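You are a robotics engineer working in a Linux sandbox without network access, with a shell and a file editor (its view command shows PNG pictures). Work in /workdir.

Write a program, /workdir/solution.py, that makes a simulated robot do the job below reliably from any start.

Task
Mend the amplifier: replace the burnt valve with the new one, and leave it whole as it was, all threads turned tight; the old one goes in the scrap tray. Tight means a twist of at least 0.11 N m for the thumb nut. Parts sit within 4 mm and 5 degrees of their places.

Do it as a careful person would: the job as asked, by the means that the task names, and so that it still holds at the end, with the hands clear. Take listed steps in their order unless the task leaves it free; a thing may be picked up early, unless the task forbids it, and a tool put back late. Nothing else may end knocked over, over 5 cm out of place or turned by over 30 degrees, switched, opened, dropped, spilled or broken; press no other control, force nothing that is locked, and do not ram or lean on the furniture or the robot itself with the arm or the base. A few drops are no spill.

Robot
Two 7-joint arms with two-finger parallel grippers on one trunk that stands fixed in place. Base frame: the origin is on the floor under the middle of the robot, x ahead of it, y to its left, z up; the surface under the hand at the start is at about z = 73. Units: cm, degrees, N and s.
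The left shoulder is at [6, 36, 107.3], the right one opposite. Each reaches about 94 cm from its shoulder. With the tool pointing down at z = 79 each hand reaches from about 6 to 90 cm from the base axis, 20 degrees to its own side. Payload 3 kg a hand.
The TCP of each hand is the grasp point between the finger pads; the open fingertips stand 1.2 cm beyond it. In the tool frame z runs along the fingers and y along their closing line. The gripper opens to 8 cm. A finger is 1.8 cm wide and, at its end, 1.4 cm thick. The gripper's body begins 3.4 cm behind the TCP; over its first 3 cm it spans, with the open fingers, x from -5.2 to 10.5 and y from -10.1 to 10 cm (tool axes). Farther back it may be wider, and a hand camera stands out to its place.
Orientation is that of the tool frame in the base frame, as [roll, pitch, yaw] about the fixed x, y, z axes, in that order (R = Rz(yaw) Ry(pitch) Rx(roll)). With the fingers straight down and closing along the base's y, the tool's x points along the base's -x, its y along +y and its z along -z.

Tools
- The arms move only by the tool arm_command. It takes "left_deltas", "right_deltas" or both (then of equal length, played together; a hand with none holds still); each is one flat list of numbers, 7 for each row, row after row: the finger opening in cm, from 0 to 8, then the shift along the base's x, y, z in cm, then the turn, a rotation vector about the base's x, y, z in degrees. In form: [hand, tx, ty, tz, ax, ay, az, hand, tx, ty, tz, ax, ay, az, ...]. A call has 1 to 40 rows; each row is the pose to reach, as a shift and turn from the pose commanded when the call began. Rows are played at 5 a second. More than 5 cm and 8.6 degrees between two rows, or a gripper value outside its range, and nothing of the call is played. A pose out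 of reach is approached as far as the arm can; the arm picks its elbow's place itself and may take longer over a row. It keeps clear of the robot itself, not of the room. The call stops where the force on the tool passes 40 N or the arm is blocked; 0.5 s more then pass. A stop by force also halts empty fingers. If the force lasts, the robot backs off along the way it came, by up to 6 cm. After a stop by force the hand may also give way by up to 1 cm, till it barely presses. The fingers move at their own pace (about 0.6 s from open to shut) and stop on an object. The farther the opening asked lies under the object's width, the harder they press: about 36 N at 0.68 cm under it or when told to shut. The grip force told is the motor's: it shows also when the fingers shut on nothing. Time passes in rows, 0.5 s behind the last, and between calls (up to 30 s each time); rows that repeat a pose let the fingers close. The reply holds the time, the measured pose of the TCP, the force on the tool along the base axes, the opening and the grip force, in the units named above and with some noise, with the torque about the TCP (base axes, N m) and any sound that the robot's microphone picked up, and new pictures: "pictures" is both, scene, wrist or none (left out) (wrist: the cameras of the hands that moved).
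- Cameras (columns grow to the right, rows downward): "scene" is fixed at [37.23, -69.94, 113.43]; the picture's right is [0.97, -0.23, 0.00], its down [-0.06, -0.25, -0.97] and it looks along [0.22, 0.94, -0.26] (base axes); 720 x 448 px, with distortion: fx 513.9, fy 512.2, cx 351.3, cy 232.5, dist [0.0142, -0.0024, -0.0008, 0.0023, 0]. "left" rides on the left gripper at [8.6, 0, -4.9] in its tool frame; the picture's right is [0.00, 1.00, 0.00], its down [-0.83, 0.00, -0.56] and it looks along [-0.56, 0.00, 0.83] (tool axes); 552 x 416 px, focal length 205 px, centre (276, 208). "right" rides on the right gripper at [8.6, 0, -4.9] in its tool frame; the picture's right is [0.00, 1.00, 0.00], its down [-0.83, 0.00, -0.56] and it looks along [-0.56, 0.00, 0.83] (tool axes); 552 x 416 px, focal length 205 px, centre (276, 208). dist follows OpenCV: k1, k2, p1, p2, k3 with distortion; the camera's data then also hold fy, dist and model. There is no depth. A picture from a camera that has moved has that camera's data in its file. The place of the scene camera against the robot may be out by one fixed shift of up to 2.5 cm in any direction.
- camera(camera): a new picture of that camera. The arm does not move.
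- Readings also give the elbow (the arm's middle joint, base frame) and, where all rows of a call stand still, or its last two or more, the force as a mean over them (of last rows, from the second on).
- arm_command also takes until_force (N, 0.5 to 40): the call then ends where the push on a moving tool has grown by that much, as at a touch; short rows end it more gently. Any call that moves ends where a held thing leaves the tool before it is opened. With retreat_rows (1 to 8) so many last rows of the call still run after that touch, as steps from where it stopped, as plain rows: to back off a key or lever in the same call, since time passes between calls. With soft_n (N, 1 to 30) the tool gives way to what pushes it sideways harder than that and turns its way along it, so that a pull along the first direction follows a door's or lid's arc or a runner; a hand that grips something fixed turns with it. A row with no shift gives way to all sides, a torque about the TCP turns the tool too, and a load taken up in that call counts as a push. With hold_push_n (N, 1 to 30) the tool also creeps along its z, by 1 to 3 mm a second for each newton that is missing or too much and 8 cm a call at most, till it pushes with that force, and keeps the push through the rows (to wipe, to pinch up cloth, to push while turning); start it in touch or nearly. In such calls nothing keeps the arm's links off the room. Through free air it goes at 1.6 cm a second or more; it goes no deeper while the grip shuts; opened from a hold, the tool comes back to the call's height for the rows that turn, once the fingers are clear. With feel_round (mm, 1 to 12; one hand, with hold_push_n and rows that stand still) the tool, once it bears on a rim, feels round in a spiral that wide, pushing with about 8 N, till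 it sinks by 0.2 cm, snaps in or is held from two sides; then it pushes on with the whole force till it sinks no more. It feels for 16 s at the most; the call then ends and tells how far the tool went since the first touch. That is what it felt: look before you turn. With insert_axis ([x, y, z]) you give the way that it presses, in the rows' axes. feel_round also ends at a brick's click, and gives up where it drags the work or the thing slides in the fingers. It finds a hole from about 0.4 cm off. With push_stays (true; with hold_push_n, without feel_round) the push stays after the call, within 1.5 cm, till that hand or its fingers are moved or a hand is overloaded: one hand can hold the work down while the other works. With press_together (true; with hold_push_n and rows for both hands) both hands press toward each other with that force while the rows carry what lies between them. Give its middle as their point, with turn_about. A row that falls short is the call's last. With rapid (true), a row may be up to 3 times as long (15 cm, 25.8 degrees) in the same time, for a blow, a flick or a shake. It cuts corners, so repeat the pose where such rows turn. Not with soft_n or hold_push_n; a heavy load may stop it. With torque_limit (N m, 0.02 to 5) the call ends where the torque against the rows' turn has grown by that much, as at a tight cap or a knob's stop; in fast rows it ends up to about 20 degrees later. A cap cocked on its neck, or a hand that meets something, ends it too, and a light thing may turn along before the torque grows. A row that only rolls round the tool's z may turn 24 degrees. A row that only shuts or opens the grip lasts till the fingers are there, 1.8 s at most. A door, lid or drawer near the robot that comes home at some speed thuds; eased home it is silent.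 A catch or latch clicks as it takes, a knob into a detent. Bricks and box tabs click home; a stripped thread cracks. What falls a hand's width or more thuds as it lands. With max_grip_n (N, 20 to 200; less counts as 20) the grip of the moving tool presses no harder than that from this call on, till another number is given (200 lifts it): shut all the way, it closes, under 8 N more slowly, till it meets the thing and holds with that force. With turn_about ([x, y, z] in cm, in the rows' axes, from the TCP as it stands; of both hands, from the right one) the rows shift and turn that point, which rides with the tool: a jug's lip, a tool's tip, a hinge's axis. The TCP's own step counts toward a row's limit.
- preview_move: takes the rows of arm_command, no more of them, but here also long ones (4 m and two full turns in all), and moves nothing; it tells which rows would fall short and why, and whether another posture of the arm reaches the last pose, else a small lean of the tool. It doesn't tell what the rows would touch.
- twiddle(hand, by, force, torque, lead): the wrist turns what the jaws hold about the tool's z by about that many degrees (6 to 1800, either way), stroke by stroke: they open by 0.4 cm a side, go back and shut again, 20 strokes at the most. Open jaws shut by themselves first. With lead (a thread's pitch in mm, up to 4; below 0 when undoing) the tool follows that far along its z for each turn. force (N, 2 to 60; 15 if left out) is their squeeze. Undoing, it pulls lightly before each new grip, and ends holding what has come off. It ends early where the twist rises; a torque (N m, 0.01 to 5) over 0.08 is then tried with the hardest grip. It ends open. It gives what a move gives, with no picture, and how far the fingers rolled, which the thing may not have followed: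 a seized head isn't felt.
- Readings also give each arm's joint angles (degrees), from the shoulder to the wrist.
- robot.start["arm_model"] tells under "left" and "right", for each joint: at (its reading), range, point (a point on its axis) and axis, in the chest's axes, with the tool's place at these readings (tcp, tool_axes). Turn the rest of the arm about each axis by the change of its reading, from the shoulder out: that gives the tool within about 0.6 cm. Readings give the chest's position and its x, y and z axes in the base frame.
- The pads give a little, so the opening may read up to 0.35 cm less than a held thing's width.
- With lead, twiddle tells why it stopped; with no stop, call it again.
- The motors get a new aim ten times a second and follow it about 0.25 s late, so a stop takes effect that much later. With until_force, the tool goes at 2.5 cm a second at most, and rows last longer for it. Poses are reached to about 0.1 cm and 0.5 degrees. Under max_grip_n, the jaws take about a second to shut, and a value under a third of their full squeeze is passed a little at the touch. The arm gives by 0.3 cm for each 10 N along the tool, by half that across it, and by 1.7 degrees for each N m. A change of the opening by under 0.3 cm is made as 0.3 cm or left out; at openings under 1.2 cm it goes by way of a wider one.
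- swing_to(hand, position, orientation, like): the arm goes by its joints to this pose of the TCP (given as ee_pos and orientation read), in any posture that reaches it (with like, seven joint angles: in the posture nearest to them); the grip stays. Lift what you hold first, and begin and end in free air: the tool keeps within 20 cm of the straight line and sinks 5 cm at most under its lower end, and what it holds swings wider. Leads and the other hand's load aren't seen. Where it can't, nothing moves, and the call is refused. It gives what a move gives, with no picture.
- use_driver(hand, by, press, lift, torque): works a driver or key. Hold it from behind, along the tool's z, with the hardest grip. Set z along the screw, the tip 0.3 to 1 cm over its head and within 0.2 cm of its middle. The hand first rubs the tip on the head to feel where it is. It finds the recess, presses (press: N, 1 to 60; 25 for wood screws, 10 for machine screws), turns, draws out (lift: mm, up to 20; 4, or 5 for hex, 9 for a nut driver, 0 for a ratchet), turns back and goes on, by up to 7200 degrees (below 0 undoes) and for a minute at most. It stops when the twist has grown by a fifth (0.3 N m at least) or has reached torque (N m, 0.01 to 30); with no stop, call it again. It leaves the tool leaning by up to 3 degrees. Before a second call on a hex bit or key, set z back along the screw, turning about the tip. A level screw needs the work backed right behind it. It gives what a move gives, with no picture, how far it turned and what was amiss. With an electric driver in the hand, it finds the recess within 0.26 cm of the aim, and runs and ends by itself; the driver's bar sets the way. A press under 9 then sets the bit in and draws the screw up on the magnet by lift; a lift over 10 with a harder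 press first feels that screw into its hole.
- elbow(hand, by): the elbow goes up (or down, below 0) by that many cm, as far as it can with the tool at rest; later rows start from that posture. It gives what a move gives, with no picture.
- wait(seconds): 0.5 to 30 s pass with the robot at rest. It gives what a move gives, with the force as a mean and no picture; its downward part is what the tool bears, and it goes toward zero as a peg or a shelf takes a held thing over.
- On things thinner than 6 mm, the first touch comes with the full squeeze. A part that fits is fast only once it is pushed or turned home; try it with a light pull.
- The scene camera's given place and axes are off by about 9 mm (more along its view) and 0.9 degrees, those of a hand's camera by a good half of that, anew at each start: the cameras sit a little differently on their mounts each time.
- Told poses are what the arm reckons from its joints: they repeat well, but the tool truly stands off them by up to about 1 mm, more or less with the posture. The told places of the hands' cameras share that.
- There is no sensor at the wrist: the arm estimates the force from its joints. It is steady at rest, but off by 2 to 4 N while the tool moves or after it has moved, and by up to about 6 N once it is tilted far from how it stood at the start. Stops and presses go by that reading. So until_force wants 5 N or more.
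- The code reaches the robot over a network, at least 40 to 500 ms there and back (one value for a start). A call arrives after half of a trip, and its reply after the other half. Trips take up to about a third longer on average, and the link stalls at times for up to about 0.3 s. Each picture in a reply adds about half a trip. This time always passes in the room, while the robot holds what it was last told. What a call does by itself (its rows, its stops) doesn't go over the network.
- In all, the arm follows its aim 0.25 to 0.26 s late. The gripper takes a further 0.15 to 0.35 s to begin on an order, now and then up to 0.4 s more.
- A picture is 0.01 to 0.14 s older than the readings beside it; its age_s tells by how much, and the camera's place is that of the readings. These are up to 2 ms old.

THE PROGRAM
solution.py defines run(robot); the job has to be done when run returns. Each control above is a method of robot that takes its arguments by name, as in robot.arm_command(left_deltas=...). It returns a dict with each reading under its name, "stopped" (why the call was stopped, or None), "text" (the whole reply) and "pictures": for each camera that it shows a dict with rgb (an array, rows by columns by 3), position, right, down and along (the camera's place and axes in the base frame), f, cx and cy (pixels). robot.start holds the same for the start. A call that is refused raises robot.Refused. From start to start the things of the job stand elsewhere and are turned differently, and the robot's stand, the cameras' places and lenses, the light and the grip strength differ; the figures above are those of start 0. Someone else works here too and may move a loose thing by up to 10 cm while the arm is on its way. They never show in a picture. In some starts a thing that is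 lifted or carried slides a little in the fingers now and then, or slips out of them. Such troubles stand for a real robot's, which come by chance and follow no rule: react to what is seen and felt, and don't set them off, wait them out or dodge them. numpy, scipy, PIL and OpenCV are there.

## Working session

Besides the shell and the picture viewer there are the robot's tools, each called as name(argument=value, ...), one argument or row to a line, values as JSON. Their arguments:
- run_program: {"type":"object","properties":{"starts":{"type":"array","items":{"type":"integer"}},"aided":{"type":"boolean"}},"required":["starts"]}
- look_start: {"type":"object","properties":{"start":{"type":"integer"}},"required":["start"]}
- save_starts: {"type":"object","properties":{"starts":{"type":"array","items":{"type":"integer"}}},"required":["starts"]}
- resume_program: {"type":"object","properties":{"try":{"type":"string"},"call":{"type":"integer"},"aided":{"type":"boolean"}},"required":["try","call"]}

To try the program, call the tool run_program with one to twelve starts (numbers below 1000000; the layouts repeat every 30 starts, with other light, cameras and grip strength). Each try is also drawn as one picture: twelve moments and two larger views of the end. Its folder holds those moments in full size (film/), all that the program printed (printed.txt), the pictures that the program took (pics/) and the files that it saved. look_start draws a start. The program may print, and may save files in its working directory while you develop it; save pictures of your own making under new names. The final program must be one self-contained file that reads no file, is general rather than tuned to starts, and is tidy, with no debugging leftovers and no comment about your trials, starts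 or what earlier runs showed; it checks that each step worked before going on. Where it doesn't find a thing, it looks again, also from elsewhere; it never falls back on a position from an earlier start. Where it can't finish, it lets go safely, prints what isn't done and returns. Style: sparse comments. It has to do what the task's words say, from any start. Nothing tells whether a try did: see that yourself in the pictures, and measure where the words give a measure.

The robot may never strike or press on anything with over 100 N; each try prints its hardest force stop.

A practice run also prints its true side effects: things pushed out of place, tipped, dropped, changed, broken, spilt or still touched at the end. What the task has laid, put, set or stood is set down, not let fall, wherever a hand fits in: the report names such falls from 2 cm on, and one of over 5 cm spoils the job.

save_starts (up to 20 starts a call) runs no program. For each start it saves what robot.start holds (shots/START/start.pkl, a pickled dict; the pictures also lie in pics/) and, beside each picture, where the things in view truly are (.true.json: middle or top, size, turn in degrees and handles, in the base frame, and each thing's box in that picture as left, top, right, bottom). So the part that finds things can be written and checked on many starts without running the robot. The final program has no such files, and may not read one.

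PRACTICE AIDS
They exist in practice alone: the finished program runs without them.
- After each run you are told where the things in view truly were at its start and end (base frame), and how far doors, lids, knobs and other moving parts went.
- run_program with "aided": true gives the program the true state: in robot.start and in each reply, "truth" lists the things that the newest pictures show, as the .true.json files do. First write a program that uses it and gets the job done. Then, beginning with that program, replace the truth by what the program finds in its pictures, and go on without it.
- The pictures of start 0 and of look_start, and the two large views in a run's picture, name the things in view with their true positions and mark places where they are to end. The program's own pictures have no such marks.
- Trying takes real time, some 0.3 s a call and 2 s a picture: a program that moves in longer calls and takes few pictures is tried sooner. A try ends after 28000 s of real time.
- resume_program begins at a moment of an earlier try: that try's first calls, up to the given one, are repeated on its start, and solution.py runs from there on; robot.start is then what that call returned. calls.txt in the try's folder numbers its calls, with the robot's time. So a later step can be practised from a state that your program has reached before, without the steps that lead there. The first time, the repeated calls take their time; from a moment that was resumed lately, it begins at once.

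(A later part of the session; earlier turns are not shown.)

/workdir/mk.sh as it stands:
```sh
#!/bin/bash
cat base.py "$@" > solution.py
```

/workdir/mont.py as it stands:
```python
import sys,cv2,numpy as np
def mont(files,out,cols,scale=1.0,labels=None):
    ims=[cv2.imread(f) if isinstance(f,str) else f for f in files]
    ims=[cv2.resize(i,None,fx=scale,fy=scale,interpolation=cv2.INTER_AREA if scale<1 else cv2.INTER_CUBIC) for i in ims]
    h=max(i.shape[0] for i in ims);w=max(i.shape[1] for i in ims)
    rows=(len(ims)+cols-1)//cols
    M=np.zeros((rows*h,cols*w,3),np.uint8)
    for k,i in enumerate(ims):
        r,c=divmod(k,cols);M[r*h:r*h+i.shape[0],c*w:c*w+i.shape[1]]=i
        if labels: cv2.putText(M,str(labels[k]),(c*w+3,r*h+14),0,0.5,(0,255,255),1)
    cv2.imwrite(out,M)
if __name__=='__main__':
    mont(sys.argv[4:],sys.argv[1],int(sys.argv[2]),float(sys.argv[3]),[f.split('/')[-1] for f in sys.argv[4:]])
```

```bash
cd /workdir
cat > base.py <<'E'
import numpy as np, cv2, time
from scipy.spatial.transform import Rotation as Rot
LOG=open('log.txt','w')
def log(*a):
    print(*a,file=LOG,flush=True)
def rot(axis, deg):
    return Rot.from_rotvec(np.radians(deg) * np.asarray(axis, float) / np.linalg.norm(axis)).as_matrix()
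DOWN = np.diag([-1.0, 1.0, -1.0])
Z=np.array([0,0,1.0])
def down(yaw=0.0, pitch=0.0):
    return rot([0,0,1], yaw) @ rot([0,1,0], pitch) @ DOWN

class Arm:
    def __init__(s, robot, side):
        s.robot, s.side = robot, side
        s.sg = 1 if side=='right' else -1
        s.take(robot.start); s.sync()
        s.grip = 8.0 if s.gap > 7.8 else (0 if s.gf>5 else s.gap)
    def sync(s):
        s.cp, s.cR = s.p.copy(), s.R.copy()
    def take(s, r):
        s.r = r
        k = s.side
        if k+'_ee_pos' in r:
            s.p = np.array(r[k+'_ee_pos'], float)
            s.R = Rot.from_euler('xyz', r[k+'_orientation'], degrees=True).as_matrix()
            s.gap = r[k+'_finger_gap']; s.f = np.array(r[k+'_wrist_force']); s.t=np.array(r[k+'_ft_torque'])
            s.q = r[k+'_joint angles']; s.gf = r[k+'_gripper_force']
        return r
    def path(s, p, R, grip, step, turn):
        d = np.asarray(p, float) - s.cp
        rel = s.cR.T @ R
        q = Rot.from_matrix(rel).as_quat()
        roll = np.degrees(2*np.arctan2(q[2], q[3]))
        sh = np.array([6,-36*s.sg])
        az = lambda v: np.degrees(np.arctan2(v[1]-sh[1], v[0]-sh[0]))
        q7 = s.q[6] + s.sg*(az(p)-az(s.p))
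        roll = min((roll+360*k for k in (-2,-1,0,1,2)), key=lambda r: abs(q7+s.sg*r+45)+0.1*abs(r))
        swing = Rot.from_matrix(rel @ rot(Z,-roll)).as_rotvec()
        sw = np.degrees(np.linalg.norm(swing))
        n = max(1, int(np.ceil(max(np.linalg.norm(d)/step, np.hypot(sw,roll)/turn))))
        return [(grip, s.cp+d*i/n, s.cR @ Rot.from_rotvec(swing*i/n).as_matrix() @ rot(Z, roll*i/n)) for i in range(1,n+1)]
    def play(s, poses, **kw):
        kw.setdefault('pictures','none')
        rows=[float(x) for g,p,R in poses for x in (g,*(p-s.cp),*np.degrees(Rot.from_matrix(R@s.cR.T).as_rotvec()))]
        r=s.take(s.robot.arm_command(**{s.side+'_deltas': rows}, **kw))
        s.grip,s.cp,s.cR=poses[-1]
        if r['stopped'] or 'hold_push_n' in kw or 'soft_n' in kw: s.sync()
        if r['stopped'] or np.linalg.norm(s.p-s.cp)>0.4: s.say('!!')
        return r
    def move(s, p=None, R=None, grip=None, step=4.0, turn=8.0, hold=0, **kw):
        p = s.cp if p is None else np.asarray(p,float); R = s.cR if R is None else R
        if grip is not None: s.grip = grip
        for _ in range(4):
            rows = s.path(p, R, s.grip, step, turn)
            if len(rows)+hold <= 40:
                return s.play(rows+[rows[-1]]*hold, **kw)
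            r = s.play(rows[:35], **kw)
            if r['stopped']: return r
        raise RuntimeError('stuck')
    def look(s,tag=''):
        pic=s.take(s.robot.camera(camera=s.side))['pictures'][s.side]
        return pic
    def say(s, tag=''):
        log(tag, s.side[0], 't', s.r.get('time_s'), 'p', s.p.round(2), 'rpy', s.r.get(s.side+'_orientation'), 'gap', s.gap, 'gf', s.gf, 'F', s.f, 'T', s.t, 'q', [round(x) for x in s.q], s.r['stopped'] or '')
    def roll(s, grip, a, dz=0, p=None, R=None):
        p = s.cp if p is None else p; R = s.cR if R is None else R
        n=int(np.ceil(abs(a)/23.5))
        return [(grip,p,R)]+[(grip, p+Z*dz*i/n, rot(Z,a*i/n)@R) for i in range(1,n+1)]
def truth(r, name):
    return [t for t in r.get('truth',[]) if t['name']==name]
def brief(r,*names):
    for name in names: log('   ',name,[(t['centre'],t['yaw'],t['tilt']) for t in truth(r,name)])
E
cat > e3.py <<'E'
def run(robot):
    R = Arm(robot,'right'); L = Arm(robot,'left')
    c=np.array(truth(robot.start,'valve cage')[0]['centre']); c[2]=0
    home={R:[42,-35,108],L:[42,45,108]}
    L.move(home[L])
    jobs=[(R,(-2.8,-8.8),(-20,-3)),(R,(2.8,-8.8),(-20,2)),(L,(-2.8,8.8),(-20,12)),(L,(2.8,8.8),(-20,17))]
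    for k,(A,(x,y),(px,py)) in enumerate(jobs):
        if k==2: R.move(home[R],down(0))
        y0=-50 if A is R else -220
        n=c+[x,y,0]
        A.move(n+[0,0,98], down(y0), grip=3.0)
        A.move(n+[0,0,92], hold=1)
        A.move(n+[0,0,90.3], step=1,hold=1); A.say()
        S=270; dz=0.08*S/360
        for i in range(9):
            rows=A.roll(1.2,S,dz); rows+=[rows[-1]]
            if i<8:
                rows+=A.roll(2.8,-S,0,*rows[-1][1:]); rows+=[rows[-1]]
            A.play(rows)
        A.move(A.cp+[0,0,2],step=0.3,until_force=8); A.say()
        A.move(n+[0,0,95])
        pk=c+[px,py,0]
        A.move(pk+[0,0,95],down(0))
        A.move(pk+[0,0,75.2]); A.look(); brief(A.r,'thumb nut')
        A.move(pk+[0,0,74.2], step=0.2, until_force=6); A.say()
        A.move(grip=3.2); A.move(A.cp+[0,0,4]); A.look(); brief(A.r,'thumb nut')
        A.move(pk+[0,0,98])
    L.move(c+[0,0,100], down(0)); L.look()
    L.move(c+[0,0,98], down(-90), grip=4); L.say(); L.look()
    L.move(c+[0,0,91.4], step=1,hold=2); L.say(); L.look()
    L.move(grip=0); L.say(); L.look()
    L.move(c+[0,0,104], step=1); L.say(); L.look(); brief(L.r,'valve cage')
    robot.camera(camera='scene')
    pk=c+[-2,27,0]
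    L.move(pk+[0,0,104]); L.say()
    L.move(pk+[0,0,86.2]); L.look(); brief(L.r,'valve cage')
    L.move(pk+[0,0,84.5],step=0.2,until_force=6); L.say()
    L.move(grip=4); L.move(L.cp+[0,0,15]); L.look(); brief(L.r,'valve cage')
    R.move(c+[0,-1.7,100],down(0)); R.look()
    R.move(c+[4,-1.7,96],down(0)); R.look()
    R.move(c+[0,-1.7,93],down(0)); R.look()
    R.move(c+[-10,-1.7,93],down(0,-30)); R.look()
    robot.camera(camera='scene')
    R.move(c+[0,-1.7,96],down(90)); R.look(); log(R.r['truth'])
E
./mk.sh e3.py
```

```text
(no output)
```

run_program(
  starts=[0],
  aided=true,
)

```text
start 0: the program ran to its end; ended at 356 s after 119 calls; force stops 0; side effects: none; picture: runs/008_start0/film.png
truly, at the start (base frame, cm): valve cage middle [58.6, 9.0, 85.5], turned -90.0 degrees; valve middle [58.6, 10.2, 83.3], turned -90.0 degrees; valve middle [45.6, -5.2, 74.5], turned 46.0 degrees; thumb nut middle [55.8, 17.8, 89.5], turned -90.0 degrees; thumb nut middle [61.4, 17.8, 89.5], turned -90.0 degrees; thumb nut middle [55.8, 0.2, 89.5], turned -90.0 degrees; thumb nut middle [61.4, 0.2, 89.5], turned -90.0 degrees; burnt valve middle [58.6, 4.4, 83.3], turned -90.0 degrees; scrap top [68.3, -14.0, 73.4], turned -90.0 degrees; scrap tray middle [68.3, -14.0, 74.6], turned -90.0 degrees; valve holder middle [55.3, -12.5, 73.9], turned -90.0 degrees; tailpiece middle [71.3, -28.0, 73.7], turned -93.0 degrees; covered pickup middle [56.8, -27.3, 74.2], turned -94.0 degrees; valve amp middle [61.1, 9.0, 81.4], turned -90.0 degrees; guitar bridge middle [70.8, -34.5, 73.6], turned -86.0 degrees; open-coil pickup middle [56.8, -34.5, 74.2], turned -87.0 degrees
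truly, at the end (base frame, cm): valve damper middle [58.6, 7.3, 87.3], turned -90.0 degrees; valve cage middle [56.7, 36.0, 79.3], turned -90.0 degrees; valve middle [58.6, 10.2, 83.3], turned -90.0 degrees; valve middle [45.6, -5.2, 74.5], turned 46.0 degrees; thumb nut middle [38.7, 20.9, 73.6], turned 128.0 degrees; thumb nut middle [38.6, 26.1, 73.6], turned 127.0 degrees; thumb nut middle [38.6, 6.0, 73.6], turned -37.0 degrees; thumb nut middle [38.6, 11.0, 73.6], turned -36.0 degrees; burnt valve middle [58.6, 4.4, 83.3], turned -90.0 degrees; scrap top [68.3, -14.0, 73.4], turned -90.0 degrees; valve amp middle [61.1, 9.0, 81.4], turned -90.0 degrees; valve holder middle [55.3, -12.5, 73.9], turned -90.0 degrees; scrap tray middle [68.3, -14.0, 74.6], turned -90.0 degrees; saddle box middle [52.1, 55.0, 73.8], turned -94.0 degrees; leaflet middle [90.7, 19.7, 86.3], turned -82.0 degrees; pick tin middle [52.3, 64.5, 73.8], turned -85.0 degrees
```

```bash
cd /workdir; D=$(ls -d runs/* | tail -1); ls $D; cat $D/log.txt | cut -c1-230; tail -1 $D/calls.txt; ls $D/pics | grep png | tr '\n' ' '
```

```text
calls.txt
film
film.png
log.txt
pics
printed.txt
solution.py
 r t 6.2 p [55.77  0.16 90.34] rpy [-179.9, 0.1, 130.1] gap 2.99 gf 0.0 F [1.1 0.9 0.9] T [-0.07 -0.03 -0.16] q [31, 24, 5, 113, -3, 44, 88] 
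 r t 68.0 p [55.84  0.19 92.8 ] rpy [179.8, -0.2, 39.9] gap 1.84 gf 36.1 F [-0.7  0.5  0.4] T [-0.17 -0.18 -0.29] q [-10, 32, 51, 111, -31, 52, -164] 
    thumb nut [([55.8, 17.8, 89.5], -90.0, 0), ([61.4, 17.8, 89.5], -90.0, 0), ([38.5, 6.0, 74.4], -37.0, 0), ([61.4, 0.2, 89.5], -90.0, 0)]
!! r t 78.6 p [38.59  6.02 74.43] rpy [179.9, 0.0, 179.9] gap 1.84 gf 36.1 F [0.2 0.8 2.2] T [-0.16  0.01 -0.15] q [33, 36, 16, 127, -26, 21, 71] stopped in row 5 (right hand): the force on the tool changed by as much as was asked
 r t 78.6 p [38.59  6.02 74.43] rpy [179.9, 0.0, 179.9] gap 1.84 gf 36.1 F [0.2 0.8 2.2] T [-0.16  0.01 -0.15] q [33, 36, 16, 127, -26, 21, 71] stopped in row 5 (right hand): the force on the tool changed by as much as was asked; 
    thumb nut [([55.8, 17.8, 89.5], -90.0, 0), ([61.4, 17.8, 89.5], -90.0, 0), ([38.6, 6.0, 73.6], -37.0, 0), ([61.4, 0.2, 89.5], -90.0, 0)]
 r t 86.3 p [61.39  0.17 90.29] rpy [-179.8, 0.1, 130.1] gap 2.94 gf 0.1 F [-0.1  0.3  0. ] T [-0.07 -0.1  -0.26] q [21, 31, 14, 101, -10, 49, 89] 
 r t 147.3 p [61.4   0.12 92.83] rpy [180.0, 0.0, 40.0] gap 1.84 gf 35.9 F [-0.7  1.2  0.4] T [-0.1  -0.28 -0.24] q [-16, 48, 62, 98, -47, 64, -160] 
    thumb nut [([55.8, 17.8, 89.5], -90.0, 0), ([61.4, 17.8, 89.5], -90.0, 0), ([38.6, 6.0, 73.6], -37.0, 0), ([38.6, 11.0, 74.4], -36.0, 0)]
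!! r t 157.9 p [38.65 10.96 74.45] rpy [-179.9, 0.1, -179.7] gap 1.84 gf 36.0 F [1.1 1.3 0.4] T [-0.3  -0.12 -0.3 ] q [30, 41, 23, 118, -34, 28, 78] stopped in row 5 (right hand): the force on the tool changed by as much as was as
 r t 157.9 p [38.65 10.96 74.45] rpy [-179.9, 0.1, -179.7] gap 1.84 gf 36.0 F [1.1 1.3 0.4] T [-0.3  -0.12 -0.3 ] q [30, 41, 23, 118, -34, 28, 78] stopped in row 5 (right hand): the force on the tool changed by as much as was aske
    thumb nut [([55.8, 17.8, 89.5], -90.0, 0), ([61.4, 17.8, 89.5], -90.0, 0), ([38.6, 6.0, 73.6], -37.0, 0), ([38.6, 11.0, 73.6], -36.0, 0)]
 l t 172.8 p [55.82 17.83 90.34] rpy [-180.0, -0.1, -40.0] gap 3.04 gf 0.0 F [ 0.3 -0.7  1.6] T [0.28 0.   0.06] q [42, 12, -22, 131, 8, 37, -205] 
 l t 233.5 p [55.82 17.75 92.86] rpy [179.8, 0.1, -130.2] gap 1.91 gf 35.8 F [ 0.9 -0.3 -0.6] T [ 0.25  0.16 -0.2 ] q [82, 19, -62, 130, 24, 44, 53] 
    thumb nut [([38.8, 21.0, 74.4], 128.0, 0), ([61.4, 17.8, 89.5], -90.0, 0), ([38.6, 6.0, 73.6], -37.0, 0), ([38.6, 11.0, 73.6], -36.0, 0)]
!! l t 240.5 p [38.6  20.93 74.42] rpy [-179.9, -0.2, -180.0] gap 1.91 gf 36.3 F [ 0.1 -0.1  0.3] T [ 0.05  0.08 -0.13] q [146, -33, -138, 150, -81, 21, 83] stopped in row 5 (left hand): the force on the tool changed by as much as
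 l t 240.5 p [38.6  20.93 74.42] rpy [-179.9, -0.2, -180.0] gap 1.91 gf 36.3 F [ 0.1 -0.1  0.3] T [ 0.05  0.08 -0.13] q [146, -33, -138, 150, -81, 21, 83] stopped in row 5 (left hand): the force on the tool changed by as much as w
    thumb nut [([38.7, 20.9, 73.6], 128.0, 0), ([61.4, 17.8, 89.5], -90.0, 0), ([38.6, 6.0, 73.6], -37.0, 0), ([38.6, 11.0, 73.6], -36.0, 0)]
 l t 252.8 p [61.39 17.87 90.34] rpy [179.8, 0.3, -40.2] gap 2.9 gf 0.0 F [ 0.4 -0.4  1.2] T [ 0.29  0.11 -0.08] q [128, -73, -94, 114, -75, 80, -160] 
 l t 313.9 p [61.39 17.83 92.89] rpy [179.9, 0.2, -130.2] gap 1.91 gf 36.1 F [-0.7 -1.3  0.5] T [ 0.36 -0.09 -0.42] q [132, -46, -106, 116, -52, 61, 101] 
    thumb nut [([38.7, 20.9, 73.6], 128.0, 0), ([38.6, 26.1, 74.4], 127.0, 0), ([38.6, 6.0, 73.6], -37.0, 0), ([38.6, 11.0, 73.6], -36.0, 0)]
!! l t 320.3 p [38.61 26.03 74.4 ] rpy [179.9, 0.0, 179.9] gap 1.91 gf 36.1 F [ 1.1 -1.2  0.5] T [ 0.25  0.15 -0.19] q [111, -56, -118, 153, -97, 48, 78] stopped in row 5 (left hand): the force on the tool changed by as much as wa
 l t 320.3 p [38.61 26.03 74.4 ] rpy [179.9, 0.0, 179.9] gap 1.91 gf 36.1 F [ 1.1 -1.2  0.5] T [ 0.25  0.15 -0.19] q [111, -56, -118, 153, -97, 48, 78] stopped in row 5 (left hand): the force on the tool changed by as much as was 
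    thumb nut [([38.7, 20.9, 73.6], 128.0, 0), ([38.6, 26.1, 73.6], 127.0, 0), ([38.6, 6.0, 73.6], -37.0, 0), ([38.6, 11.0, 73.6], -36.0, 0)]
 l t 328.8 p [58.6   9.02 97.93] rpy [179.9, 0.2, 89.7] gap 4.0 gf 0.1 F [ 1.2 -1.2  1.5] T [ 0.34  0.1  -0.15] q [137, -60, -92, 111, -62, 78, -26] 
 l t 331.3 p [58.62  9.02 91.38] rpy [179.9, 0.2, 90.0] gap 4.0 gf 0.0 F [ 0.9 -0.3  1.9] T [ 0.01  0.02 -0.26] q [139, -62, -99, 113, -67, 72, -24] 
 l t 332.5 p [58.62  9.01 91.38] rpy [180.0, 0.2, 90.0] gap 0.92 gf 35.7 F [ 1.2 -0.7  2.1] T [ 0.    0.12 -0.21] q [139, -62, -99, 113, -67, 72, -24] 
 l t 335.8 p [ 58.64   9.07 103.95] rpy [179.9, 0.2, 90.0] gap 0.92 gf 36.8 F [ 1.3 -0.4 -2.4] T [ 0.02  0.15 -0.4 ] q [136, -57, -87, 108, -58, 83, -27] 
    valve cage [([58.7, 9.1, 98.1], -90.0, 0)]
 l t 337.9 p [ 56.6   36.05 103.95] rpy [179.9, 0.2, 90.0] gap 0.92 gf 35.3 F [-0.2 -0.5 -0.2] T [ 0.31  0.08 -0.12] q [96, -65, -75, 124, -61, 87, -48] 
    valve cage [([56.6, 36.0, 80.3], -90.0, 0)]
!! l t 341.6 p [56.66 35.96 85.18] rpy [179.9, 0.2, 90.0] gap 0.92 gf 36.1 F [ 1.3 -1.3 -1.4] T [0.22 0.08 0.01] q [101, -71, -98, 130, -80, 72, -43] stopped in row 8 (left hand): the force on the tool changed by as much as was as
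 l t 341.6 p [56.66 35.96 85.18] rpy [179.9, 0.2, 90.0] gap 0.92 gf 36.1 F [ 1.3 -1.3 -1.4] T [0.22 0.08 0.01] q [101, -71, -98, 130, -80, 72, -43] stopped in row 8 (left hand): the force on the tool changed by as much as was aske
    valve cage [([56.7, 36.0, 79.3], -90.0, 0)]
[{'name': 'valve damper', 'centre': [58.6, 7.3, 87.3], 'size': [10.0, 4.0, 1.5], 'yaw': -90.0, 'tilt': 0, 'foot_top_z': [86.5, 88.0]}, {'name': 'valve cage', 'centre': [56.7, 36.0, 79.3], 'size': [20.0, 8.0, 12.7], 'yaw': -90.0, '
119 355.7 s camera
000_left.png 000_right.png 000_scene.png 029_right.png 034_right.png 062_right.png 066_right.png 091_left.png 095_left.png 117_left.png 121_left.png 125_left.png 127_left.png 129_left.png 131_left.png 133_left.png 134_scene.png 137_left.png 141_left.png 143_right.png 145_right.png 147_right.png 149_right.png 150_scene.png 152_right.png 
```

```bash
cd /workdir; P=runs/008_start0/pics; python3 mont.py v/m.png 3 1.0 $P/{034_right,121_left,127_left,133_left,141_left,143_right,145_right,149_right,152_right}.png
```

```text
(no output)
```

View /workdir/v/m.png

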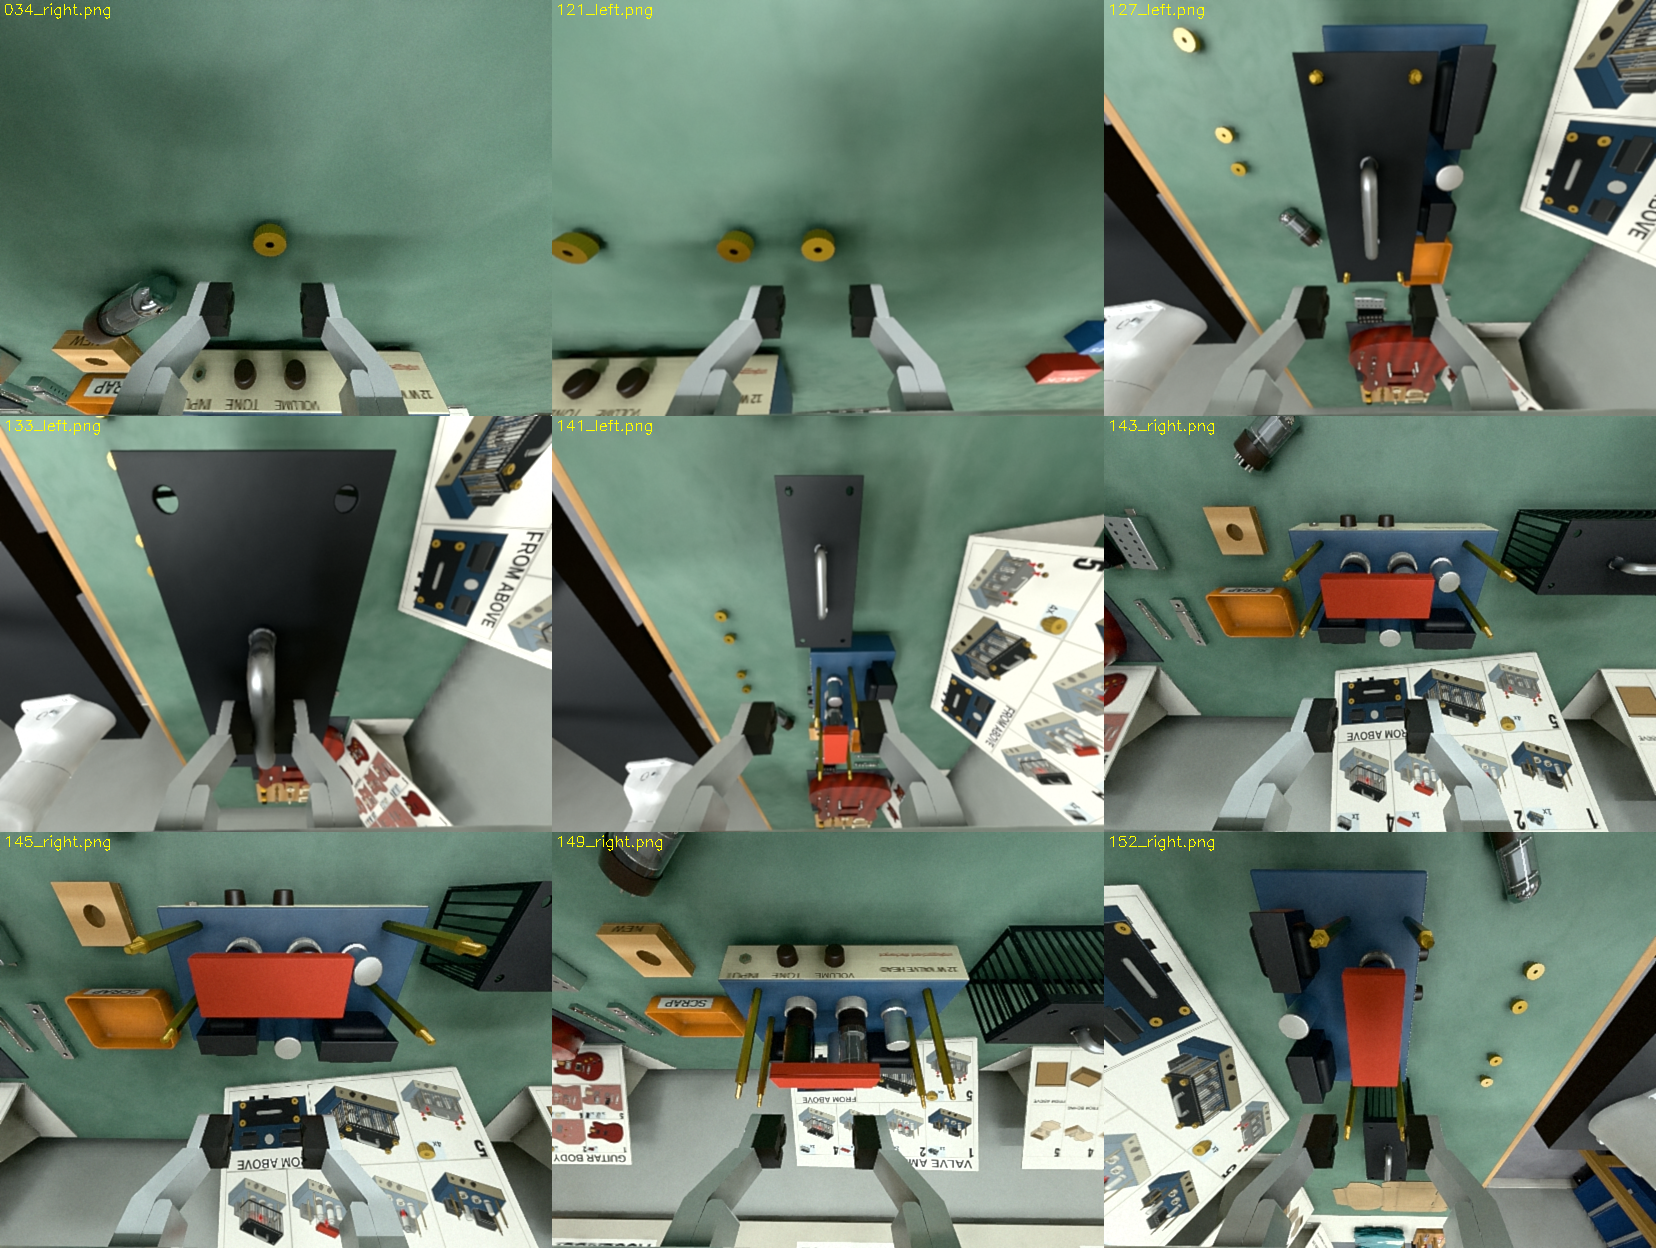

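```bash
cd /workdir
cat > e4.py <<'E'
def run(robot):
    R = Arm(robot,'right'); L = Arm(robot,'left')
    c=np.array([58.6,9,0])
    L.move([45,50,110],down(0))
    d=c+[0,-1.7,0]
    R.move(d+[0,0,92],down(90),grip=6); R.look()
    R.move(d+[0,0,87.6],step=1,hold=1); R.look()
    R.move(grip=3.6); R.say('damper'); R.look()
    for i in range(5):
        R.move(R.cp+[0,0,0.3],step=0.15,hold=2); R.say()
    R.move(d+[0,0,96],step=1); R.say(); R.look(); brief(R.r,'valve damper','valve','burnt valve')
    R.move([48,15,96]); 
    R.move([47,12,100],down(0)); R.say()
    R.move([50,4,110],down(90,0)); 
    L.move([40,24,98],down(-90,-60)); L.say(); L.look()
    L.move([45,50,110],down(0))
    R.move([45,18,96],down(90))
    R.move([45,18,75.5]);R.move([45,18,73.8],step=0.2,until_force=6); R.say('down')
    R.move(grip=6); R.move(R.cp+[0,0,6]); R.look(); brief(R.r,'valve damper')
    R.move([45,18,98])
    b=c+[0,-4.6,0]
    R.move(b+[0,0,98],down(0)); R.look()
    R.move(b+[-8,2,93],down(0,-30)); R.look()
    R.move(b+[0,0,94],down(90),grip=5); R.look()
    R.move(b+[0,0,85.6],step=1,hold=1); R.say(); R.look()
    R.move(grip=2.4); R.say('valve'); R.look()
    for i in range(8):
        R.move(R.cp+[0,0,0.25],step=0.125,hold=2); R.say()
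    R.look(); brief(R.r,'burnt valve','valve amp')
E
./mk.sh e4.py
```

```text
(no output)
```

resume_program(
  try="008_start0",
  call=119,
  aided=true,
)

```text
start 0: the program ran to its end; ended at 420 s after 46 calls; force stops 0; side effects: va burnt is still touched; picture: runs/009_start0/film.png
truly, at the start (base frame, cm): valve cage middle [58.6, 9.0, 85.5], turned -90.0 degrees; valve middle [58.6, 10.2, 83.3], turned -90.0 degrees; valve middle [45.6, -5.2, 74.5], turned 46.0 degrees; thumb nut middle [55.8, 17.8, 89.5], turned -90.0 degrees; thumb nut middle [61.4, 17.8, 89.5], turned -90.0 degrees; thumb nut middle [55.8, 0.2, 89.5], turned -90.0 degrees; thumb nut middle [61.4, 0.2, 89.5], turned -90.0 degrees; burnt valve middle [58.6, 4.4, 83.3], turned -90.0 degrees; scrap top [68.3, -14.0, 73.4], turned -90.0 degrees; scrap tray middle [68.3, -14.0, 74.6], turned -90.0 degrees; valve holder middle [55.3, -12.5, 73.9], turned -90.0 degrees; tailpiece middle [71.3, -28.0, 73.7], turned -93.0 degrees; covered pickup middle [56.8, -27.3, 74.2], turned -94.0 degrees; valve amp middle [61.1, 9.0, 81.4], turned -90.0 degrees; guitar bridge middle [70.8, -34.5, 73.6], turned -86.0 degrees; open-coil pickup middle [56.8, -34.5, 74.2], turned -87.0 degrees
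truly, at the end (base frame, cm): valve damper middle [45.3, 18.0, 73.7], turned -88.0 degrees; valve cage middle [56.7, 36.0, 79.3], turned -90.0 degrees; valve middle [58.6, 10.2, 83.3], turned -90.0 degrees; valve middle [45.6, -5.2, 74.5], turned 46.0 degrees; thumb nut middle [38.7, 20.9, 73.6], turned 128.0 degrees; thumb nut middle [38.6, 26.1, 73.6], turned 127.0 degrees; thumb nut middle [38.6, 6.0, 73.6], turned -37.0 degrees; thumb nut middle [38.6, 11.0, 73.6], turned -36.0 degrees; burnt valve middle [58.6, 4.4, 85.2], turned -90.0 degrees; scrap top [68.3, -14.0, 73.4], turned -90.0 degrees; valve amp middle [61.1, 9.0, 81.4], turned -90.0 degrees; valve holder middle [55.3, -12.5, 73.9], turned -90.0 degrees; scrap tray middle [68.3, -14.0, 74.6], turned -90.0 degrees; covered pickup middle [56.8, -27.3, 74.2], turned -94.0 degrees; leaflet middle [90.7, 19.7, 86.3], turned -82.0 degrees; saddle box middle [52.1, 55.0, 73.8], turned -94.0 degrees
```

```bash
cd /workdir; D=$(ls -d runs/* | tail -1); echo $D; cat $D/log.txt | cut -c1-200; tail -1 $D/calls.txt; ls $D/pics | grep png | tr '\n' ' '
```

```text
runs/009_start0
damper r t 363.2 p [58.57  7.29 87.65] rpy [-179.8, 0.2, -90.5] gap 3.96 gf 18.2 F [ 0.4  1.3 -0.2] T [-0.08 -0.26 -0.18] q [13, 41, 32, 95, -26, 51, -35] 
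 r t 364.6 p [58.57  7.3  87.91] rpy [-179.8, 0.2, -90.5] gap 3.96 gf 18.0 F [-0.3  1.5 -1.4] T [-0.08 -0.15 -0.36] q [13, 41, 32, 95, -26, 51, -35] 
 r t 366.0 p [58.57  7.31 88.24] rpy [-179.8, 0.2, -90.5] gap 3.96 gf 18.2 F [ 0.4  0.9 -1.6] T [-0.05 -0.09 -0.28] q [12, 40, 32, 95, -26, 52, -35] 
 r t 367.4 p [58.57  7.31 88.57] rpy [-179.8, 0.2, -90.5] gap 3.96 gf 17.6 F [-0.2  0.8 -0.9] T [ 0.02 -0.25 -0.28] q [12, 40, 32, 95, -26, 52, -35] 
 r t 368.7 p [58.53  7.32 88.89] rpy [-179.8, 0.2, -90.5] gap 3.96 gf 18.0 F [-0.2  0.2 -1.1] T [ 0.01 -0.13 -0.3 ] q [12, 40, 32, 95, -26, 52, -35] 
 r t 370.1 p [58.62  7.31 89.1 ] rpy [-179.8, 0.2, -90.5] gap 3.96 gf 17.4 F [-0.3  0.4 -0.7] T [-0.08 -0.32 -0.3 ] q [12, 40, 32, 95, -25, 52, -35] 
 r t 372.0 p [58.58  7.29 96.02] rpy [-179.8, 0.2, -90.5] gap 3.96 gf 18.0 F [-1.6  1.2 -1.2] T [-0.05 -0.38 -0.41] q [11, 34, 35, 93, -22, 59, -37] 
    valve damper [([58.6, 7.3, 95.7], -90.0, 0)]
    valve [([58.6, 10.2, 83.3], -90.0, 0), ([45.6, -5.2, 74.5], 46.0, 92)]
    burnt valve [([58.6, 4.4, 83.3], -90.0, 0)]
 r t 376.6 p [ 46.99  12.05 100.06] rpy [-179.8, 0.0, 179.7] gap 3.96 gf 17.9 F [ 1.3  1.5 -1.7] T [-0.11  0.02 -0.41] q [26, 20, 26, 105, -10, 58, 56] 
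 l t 383.3 p [39.97 23.98 98.03] rpy [-180.0, 59.9, 90.0] gap 4.03 gf 0.1 F [-1.   2.2 -0.3] T [0.04 0.02 0.17] q [68, -86, -94, 163, -42, 44, -64] 
!! r t 392.0 p [44.92 18.04 75.17] rpy [-179.3, -0.1, -90.2] gap 3.96 gf 17.6 F [ 0.9 -0.1 -0.2] T [ 0.14 -0.06 -0.1 ] q [33, 51, 23, 96, -31, 39, -17] stopped in row 5 (right hand): the force on the 
down r t 392.0 p [44.92 18.04 75.17] rpy [-179.3, -0.1, -90.2] gap 3.96 gf 17.6 F [ 0.9 -0.1 -0.2] T [ 0.14 -0.06 -0.1 ] q [33, 51, 23, 96, -31, 39, -17] stopped in row 5 (right hand): the force on th
    valve damper [([45.3, 18.0, 73.7], -88.0, 0)]
 r t 406.6 p [58.64  4.46 85.52] rpy [179.5, 0.1, -90.4] gap 4.97 gf 0.1 F [0.2 1.5 0.4] T [-0.14 -0.08 -0.2 ] q [15, 39, 25, 100, -21, 47, -40] 
valve r t 408.4 p [58.6   4.44 85.56] rpy [179.4, 0.1, -90.4] gap 2.9 gf 21.2 F [-2.8  1.6  0.5] T [-0.14 -0.01 -0.24] q [15, 39, 25, 100, -21, 47, -40] 
 r t 409.8 p [58.6   4.44 85.56] rpy [179.4, 0.1, -90.4] gap 2.9 gf 22.0 F [-2.1  2.7 -3.7] T [-0.12 -0.06 -0.25] q [15, 39, 25, 100, -21, 47, -40] 
 r t 411.2 p [58.71  4.4  86.05] rpy [179.4, 0.1, -90.4] gap 2.9 gf 21.6 F [ 0.1  0.5 -0.6] T [-0.05 -0.26 -0.26] q [15, 38, 25, 100, -20, 47, -40] 
 r t 412.7 p [58.67  4.4  86.24] rpy [179.4, 0.1, -90.4] gap 2.9 gf 21.5 F [ 0.6  0.9 -0.3] T [ 0.03 -0.12 -0.3 ] q [15, 38, 25, 100, -20, 47, -40] 
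 r t 414.0 p [58.68  4.38 86.49] rpy [179.4, 0.1, -90.4] gap 2.9 gf 21.3 F [ 1.6  0.6 -1.8] T [-0.06 -0.12 -0.26] q [15, 38, 25, 100, -20, 48, -40] 
 r t 415.4 p [58.66  4.42 86.73] rpy [179.4, 0.1, -90.4] gap 2.9 gf 21.9 F [ 1.4  0.  -2. ] T [ 0.    0.13 -0.43] q [15, 38, 26, 100, -20, 48, -40] 
 r t 416.8 p [58.66  4.41 87.03] rpy [179.4, 0.1, -90.4] gap 2.9 gf 21.9 F [ 0.7  0.7 -1.6] T [ 0.    0.03 -0.46] q [15, 37, 26, 100, -20, 48, -40] 
 r t 418.1 p [58.68  4.4  87.26] rpy [179.4, 0.1, -90.4] gap 2.9 gf 21.4 F [ 0.5  0.1 -1.4] T [ 0.03 -0.02 -0.31] q [15, 37, 26, 100, -20, 48, -40] 
 r t 419.5 p [58.66  4.42 87.54] rpy [179.4, 0.1, -90.4] gap 2.9 gf 21.9 F [ 0.1  0.1 -1.6] T [-0.1  -0.27 -0.24] q [15, 37, 26, 100, -20, 48, -40] 
    burnt valve [([58.6, 4.4, 85.2], -90.0, 1)]
    valve amp [([61.1, 9.0, 81.4], -90.0, 0)]
165 419.5 s camera
154_right.png 157_right.png 160_right.png 162_right.png 169_right.png 175_left.png 182_right.png 185_right.png 187_right.png 190_right.png 192_right.png 194_right.png 203_right.png 
```

```bash
cd /workdir; P=runs/009_start0/pics; python3 mont.py v/m.png 3 1.0 $P/{160_right,175_left,182_right,185_right,187_right,190_right,192_right,194_right,203_right}.png
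```

```text
(no output)
```

View /workdir/v/m.png

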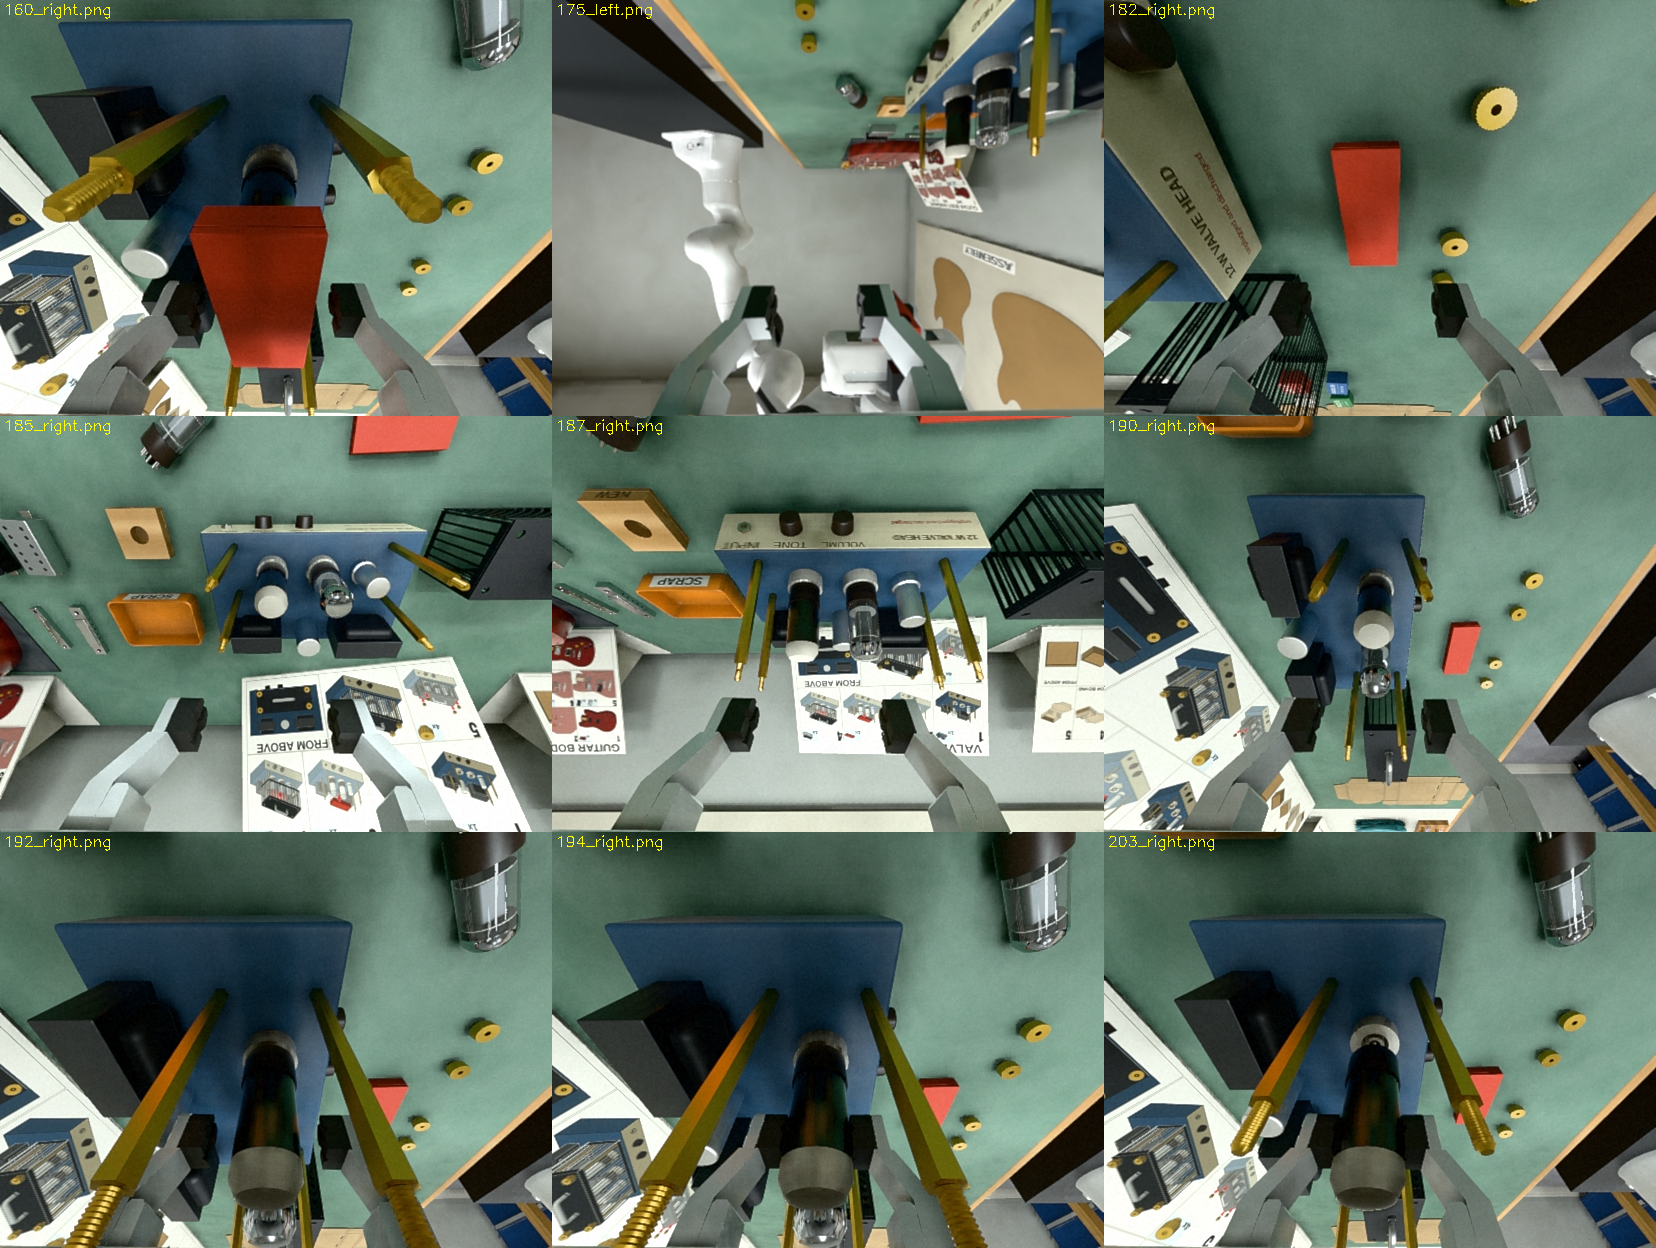

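```bash
cd /workdir
cat > e5.py <<'E'
def campose(A,pos,look,up):
    al=np.array(look,float)-pos; al/=np.linalg.norm(al)
    dn=-np.array(up,float); dn-=al*(dn@al); dn/=np.linalg.norm(dn); rt=np.cross(dn,al)
    M=np.array([[0,1,0],[-0.8274,0,-0.5615],[-0.5615,0,0.8274]])
    Rm=np.array([rt,dn,al]).T@M
    u,_,v=np.linalg.svd(Rm); Rm=u@v
    return np.array(pos)-Rm@[8.6,0,-4.9],Rm
def run(robot):
    R = Arm(robot,'right'); L = Arm(robot,'left'); R.grip=2.4
    c=np.array([58.6,9,0]); b=c+[0,-4.6,0]
    R.move(b+[0,0,102]); R.look()
    R.move([55,-25,105],down(90))
    r=L.take(robot.swing_to(hand='left',position=[50,30,108],orientation=[180,0,180],like=[10,0,0,110,0,70,10])); L.sync(); L.say('swung')
    L.move(b+[0,0,98],down(0),grip=8); L.look()
    L.move(b+[8.6,0,91.6],down(0)); L.say(); L.look()
    L.move(b+[4,0,91.6],down(0)); L.look()
    L.move(b+[0,0,95],down(-90),grip=5); 
    L.move(b+[0,-7,91.6],down(-90)); L.look()
    L.move(b+[0,0,100],down(0),grip=8)
    L.move([50,25,105],down(-90))
    # valve held level, pins toward the left hand
    R.move([52,-12,108],down(90,-80)); R.say('level'); R.look()
    tip=R.p+R.R[:,2]*6.7
    for dist in (14,9):
        p,M=campose(L,tip+R.R[:,2]*dist+[0,0,0],tip,[0,0,-1]); log(p,M.round(2))
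        L.move(p,M); L.say(); L.look()
    robot.camera(camera='scene')
    R.move(R=R.cR@rot(Z,90)); L.look()
    R.move(R=R.cR@rot(Z,-180)); L.look(); brief(L.r,'burnt valve')
    L.move(L.cp+[0,15,0])
    R.move([52,-12,108],down(0)); R.say()
    p,M=campose(L,np.array([50,16,112]),[50,-12,112],[0,0,-1]); L.move(p,M); L.say(); L.look()
    R.move([52,-12,108],down(90)); R.say(); L.look()
    R.move([52,-12,108],down(-70)); R.say(); L.look()
    robot.camera(camera='scene')
E
./mk.sh e5.py
```

```text
(no output)
```

resume_program(
  try="009_start0",
  call=165,
  aided=true,
)

```text
start 0: the program ran to its end; ended at 476 s after 35 calls; force stops 0; side effects: va burnt is still touched; picture: runs/010_start0/film.png
truly, at the start (base frame, cm): valve cage middle [58.6, 9.0, 85.5], turned -90.0 degrees; valve middle [58.6, 10.2, 83.3], turned -90.0 degrees; valve middle [45.6, -5.2, 74.5], turned 46.0 degrees; thumb nut middle [55.8, 17.8, 89.5], turned -90.0 degrees; thumb nut middle [61.4, 17.8, 89.5], turned -90.0 degrees; thumb nut middle [55.8, 0.2, 89.5], turned -90.0 degrees; thumb nut middle [61.4, 0.2, 89.5], turned -90.0 degrees; burnt valve middle [58.6, 4.4, 83.3], turned -90.0 degrees; scrap top [68.3, -14.0, 73.4], turned -90.0 degrees; scrap tray middle [68.3, -14.0, 74.6], turned -90.0 degrees; valve holder middle [55.3, -12.5, 73.9], turned -90.0 degrees; tailpiece middle [71.3, -28.0, 73.7], turned -93.0 degrees; covered pickup middle [56.8, -27.3, 74.2], turned -94.0 degrees; valve amp middle [61.1, 9.0, 81.4], turned -90.0 degrees; guitar bridge middle [70.8, -34.5, 73.6], turned -86.0 degrees; open-coil pickup middle [56.8, -34.5, 74.2], turned -87.0 degrees
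truly, at the end (base frame, cm): valve damper middle [45.3, 18.0, 73.7], turned -88.0 degrees; valve cage middle [56.7, 36.0, 79.3], turned -90.0 degrees; valve middle [58.6, 10.2, 83.3], turned -90.0 degrees; valve middle [45.6, -5.2, 74.5], turned 46.0 degrees; thumb nut middle [38.7, 20.9, 73.6], turned 128.0 degrees; thumb nut middle [38.6, 26.1, 73.6], turned 127.0 degrees; thumb nut middle [38.6, 6.0, 73.6], turned -37.0 degrees; thumb nut middle [38.6, 11.0, 73.6], turned -36.0 degrees; burnt valve middle [52.0, -11.9, 105.7], turned 111.0 degrees; scrap top [68.3, -14.0, 73.4], turned -90.0 degrees; valve holder middle [55.3, -12.5, 73.9], turned -90.0 degrees; covered pickup middle [56.8, -27.3, 74.2], turned -94.0 degrees; scrap tray middle [68.3, -14.0, 74.6], turned -90.0 degrees; valve amp middle [61.1, 9.0, 81.4], turned -90.0 degrees; open-coil pickup middle [56.8, -34.5, 74.2], turned -87.0 degrees; tailpiece middle [71.3, -28.0, 73.7], turned -93.0 degrees
truly, parts that move: brown parts box right side turns from 90 (shut) to 0 (open) degrees: 0 at the start, 0 to 0 on the way, 0 at the end; brown parts box right back ear turns from 90 (shut) to 0 (open) degrees: 0 at the start, 0 to 0 on the way, 0 at the end
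```

```bash
cd /workdir; D=$(ls -d runs/* | tail -1); echo $D; cat $D/log.txt | cut -c1-200; tail -1 $D/calls.txt; ls $D/pics | grep png | tr '\n' ' '; python3 mont.py v/m.png 4 0.9 $D/pics/*.png
```

```text
runs/010_start0
swung l t 425.7 p [ 50.02  30.   107.98] rpy [180.0, -0.1, 180.0] gap 4.03 gf 0.0 F [-0.2  0.1  0.6] T [0.08 0.08 0.02] q [-2, -18, 9, 137, 3, 62, 5] 
 l t 429.8 p [67.14  4.5  91.64] rpy [180.0, -0.2, 180.0] gap 8.0 gf 0.1 F [0.8 0.2 1. ] T [ 0.1   0.13 -0.04] q [12, 35, 18, 93, -12, 54, 34] 
level r t 444.4 p [ 51.96 -12.01 108.  ] rpy [-180.0, 80.2, -90.2] gap 2.9 gf 21.9 F [-2.9  0.7  0.3] T [ 0.21 -0.4  -0.91] q [-1, -2, 8, 138, 88, 78, -135] 
[ 52.0032378    0.37666693 110.28963653] [[ 0.    1.   -0.  ]
 [ 0.41 -0.   -0.91]
 [-0.91  0.   -0.41]]
 l t 447.8 p [ 51.98   0.44 110.32] rpy [-179.9, 65.8, 90.0] gap 8.0 gf 0.0 F [-2.   1.1 -0.2] T [0.1  0.   0.06] q [15, -2, 10, 129, 84, 56, -119] 
[ 51.98603922  -4.55034254 111.14068402] [[ 0.    1.   -0.  ]
 [ 0.41 -0.   -0.91]
 [-0.91 -0.   -0.41]]
 l t 448.8 p [ 51.94  -4.59 111.18] rpy [-179.8, 65.7, 90.1] gap 8.0 gf 0.1 F [-2.5  1.6 -0.8] T [-0.24  0.02 -0.01] q [18, 1, 13, 125, 85, 51, -117] 
    burnt valve [([52.1, -9.7, 107.6], 0.0, 80)]
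 r t 466.8 p [ 52.06 -12.05 107.97] rpy [-179.7, 0.1, -179.5] gap 2.9 gf 20.9 F [ 1.   1.9 -0.7] T [-0.19  0.02 -0.32] q [57, -6, -28, 123, -4, 62, 30] 
 l t 467.7 p [ 49.92   7.21 116.41] rpy [179.5, 55.8, 89.6] gap 8.0 gf 0.0 F [-1.6 -0.1 -0.3] T [ 0.15 -0.04 -0.05] q [11, -15, 8, 132, 66, 61, -105] 
 r t 470.7 p [ 52.01 -12.   108.04] rpy [-179.9, 0.0, -90.1] gap 2.9 gf 21.6 F [ 0.6 -0.3 -1.2] T [ 0.04 -0.17 -0.2 ] q [58, -6, -30, 123, -4, 62, -60] 
 r t 475.4 p [ 52.01 -11.98 107.99] rpy [179.9, 0.1, 110.4] gap 2.9 gf 21.4 F [1.  1.3 0.9] T [-0.17 -0.04 -0.19] q [51, -6, -22, 123, -3, 62, 99] 
200 475.5 s camera
205_right.png 207_right.png 211_left.png 213_left.png 215_left.png 218_left.png 223_right.png 225_left.png 227_left.png 228_scene.png 230_left.png 232_left.png 236_left.png 238_left.png 241_left.png 242_scene.png 
```

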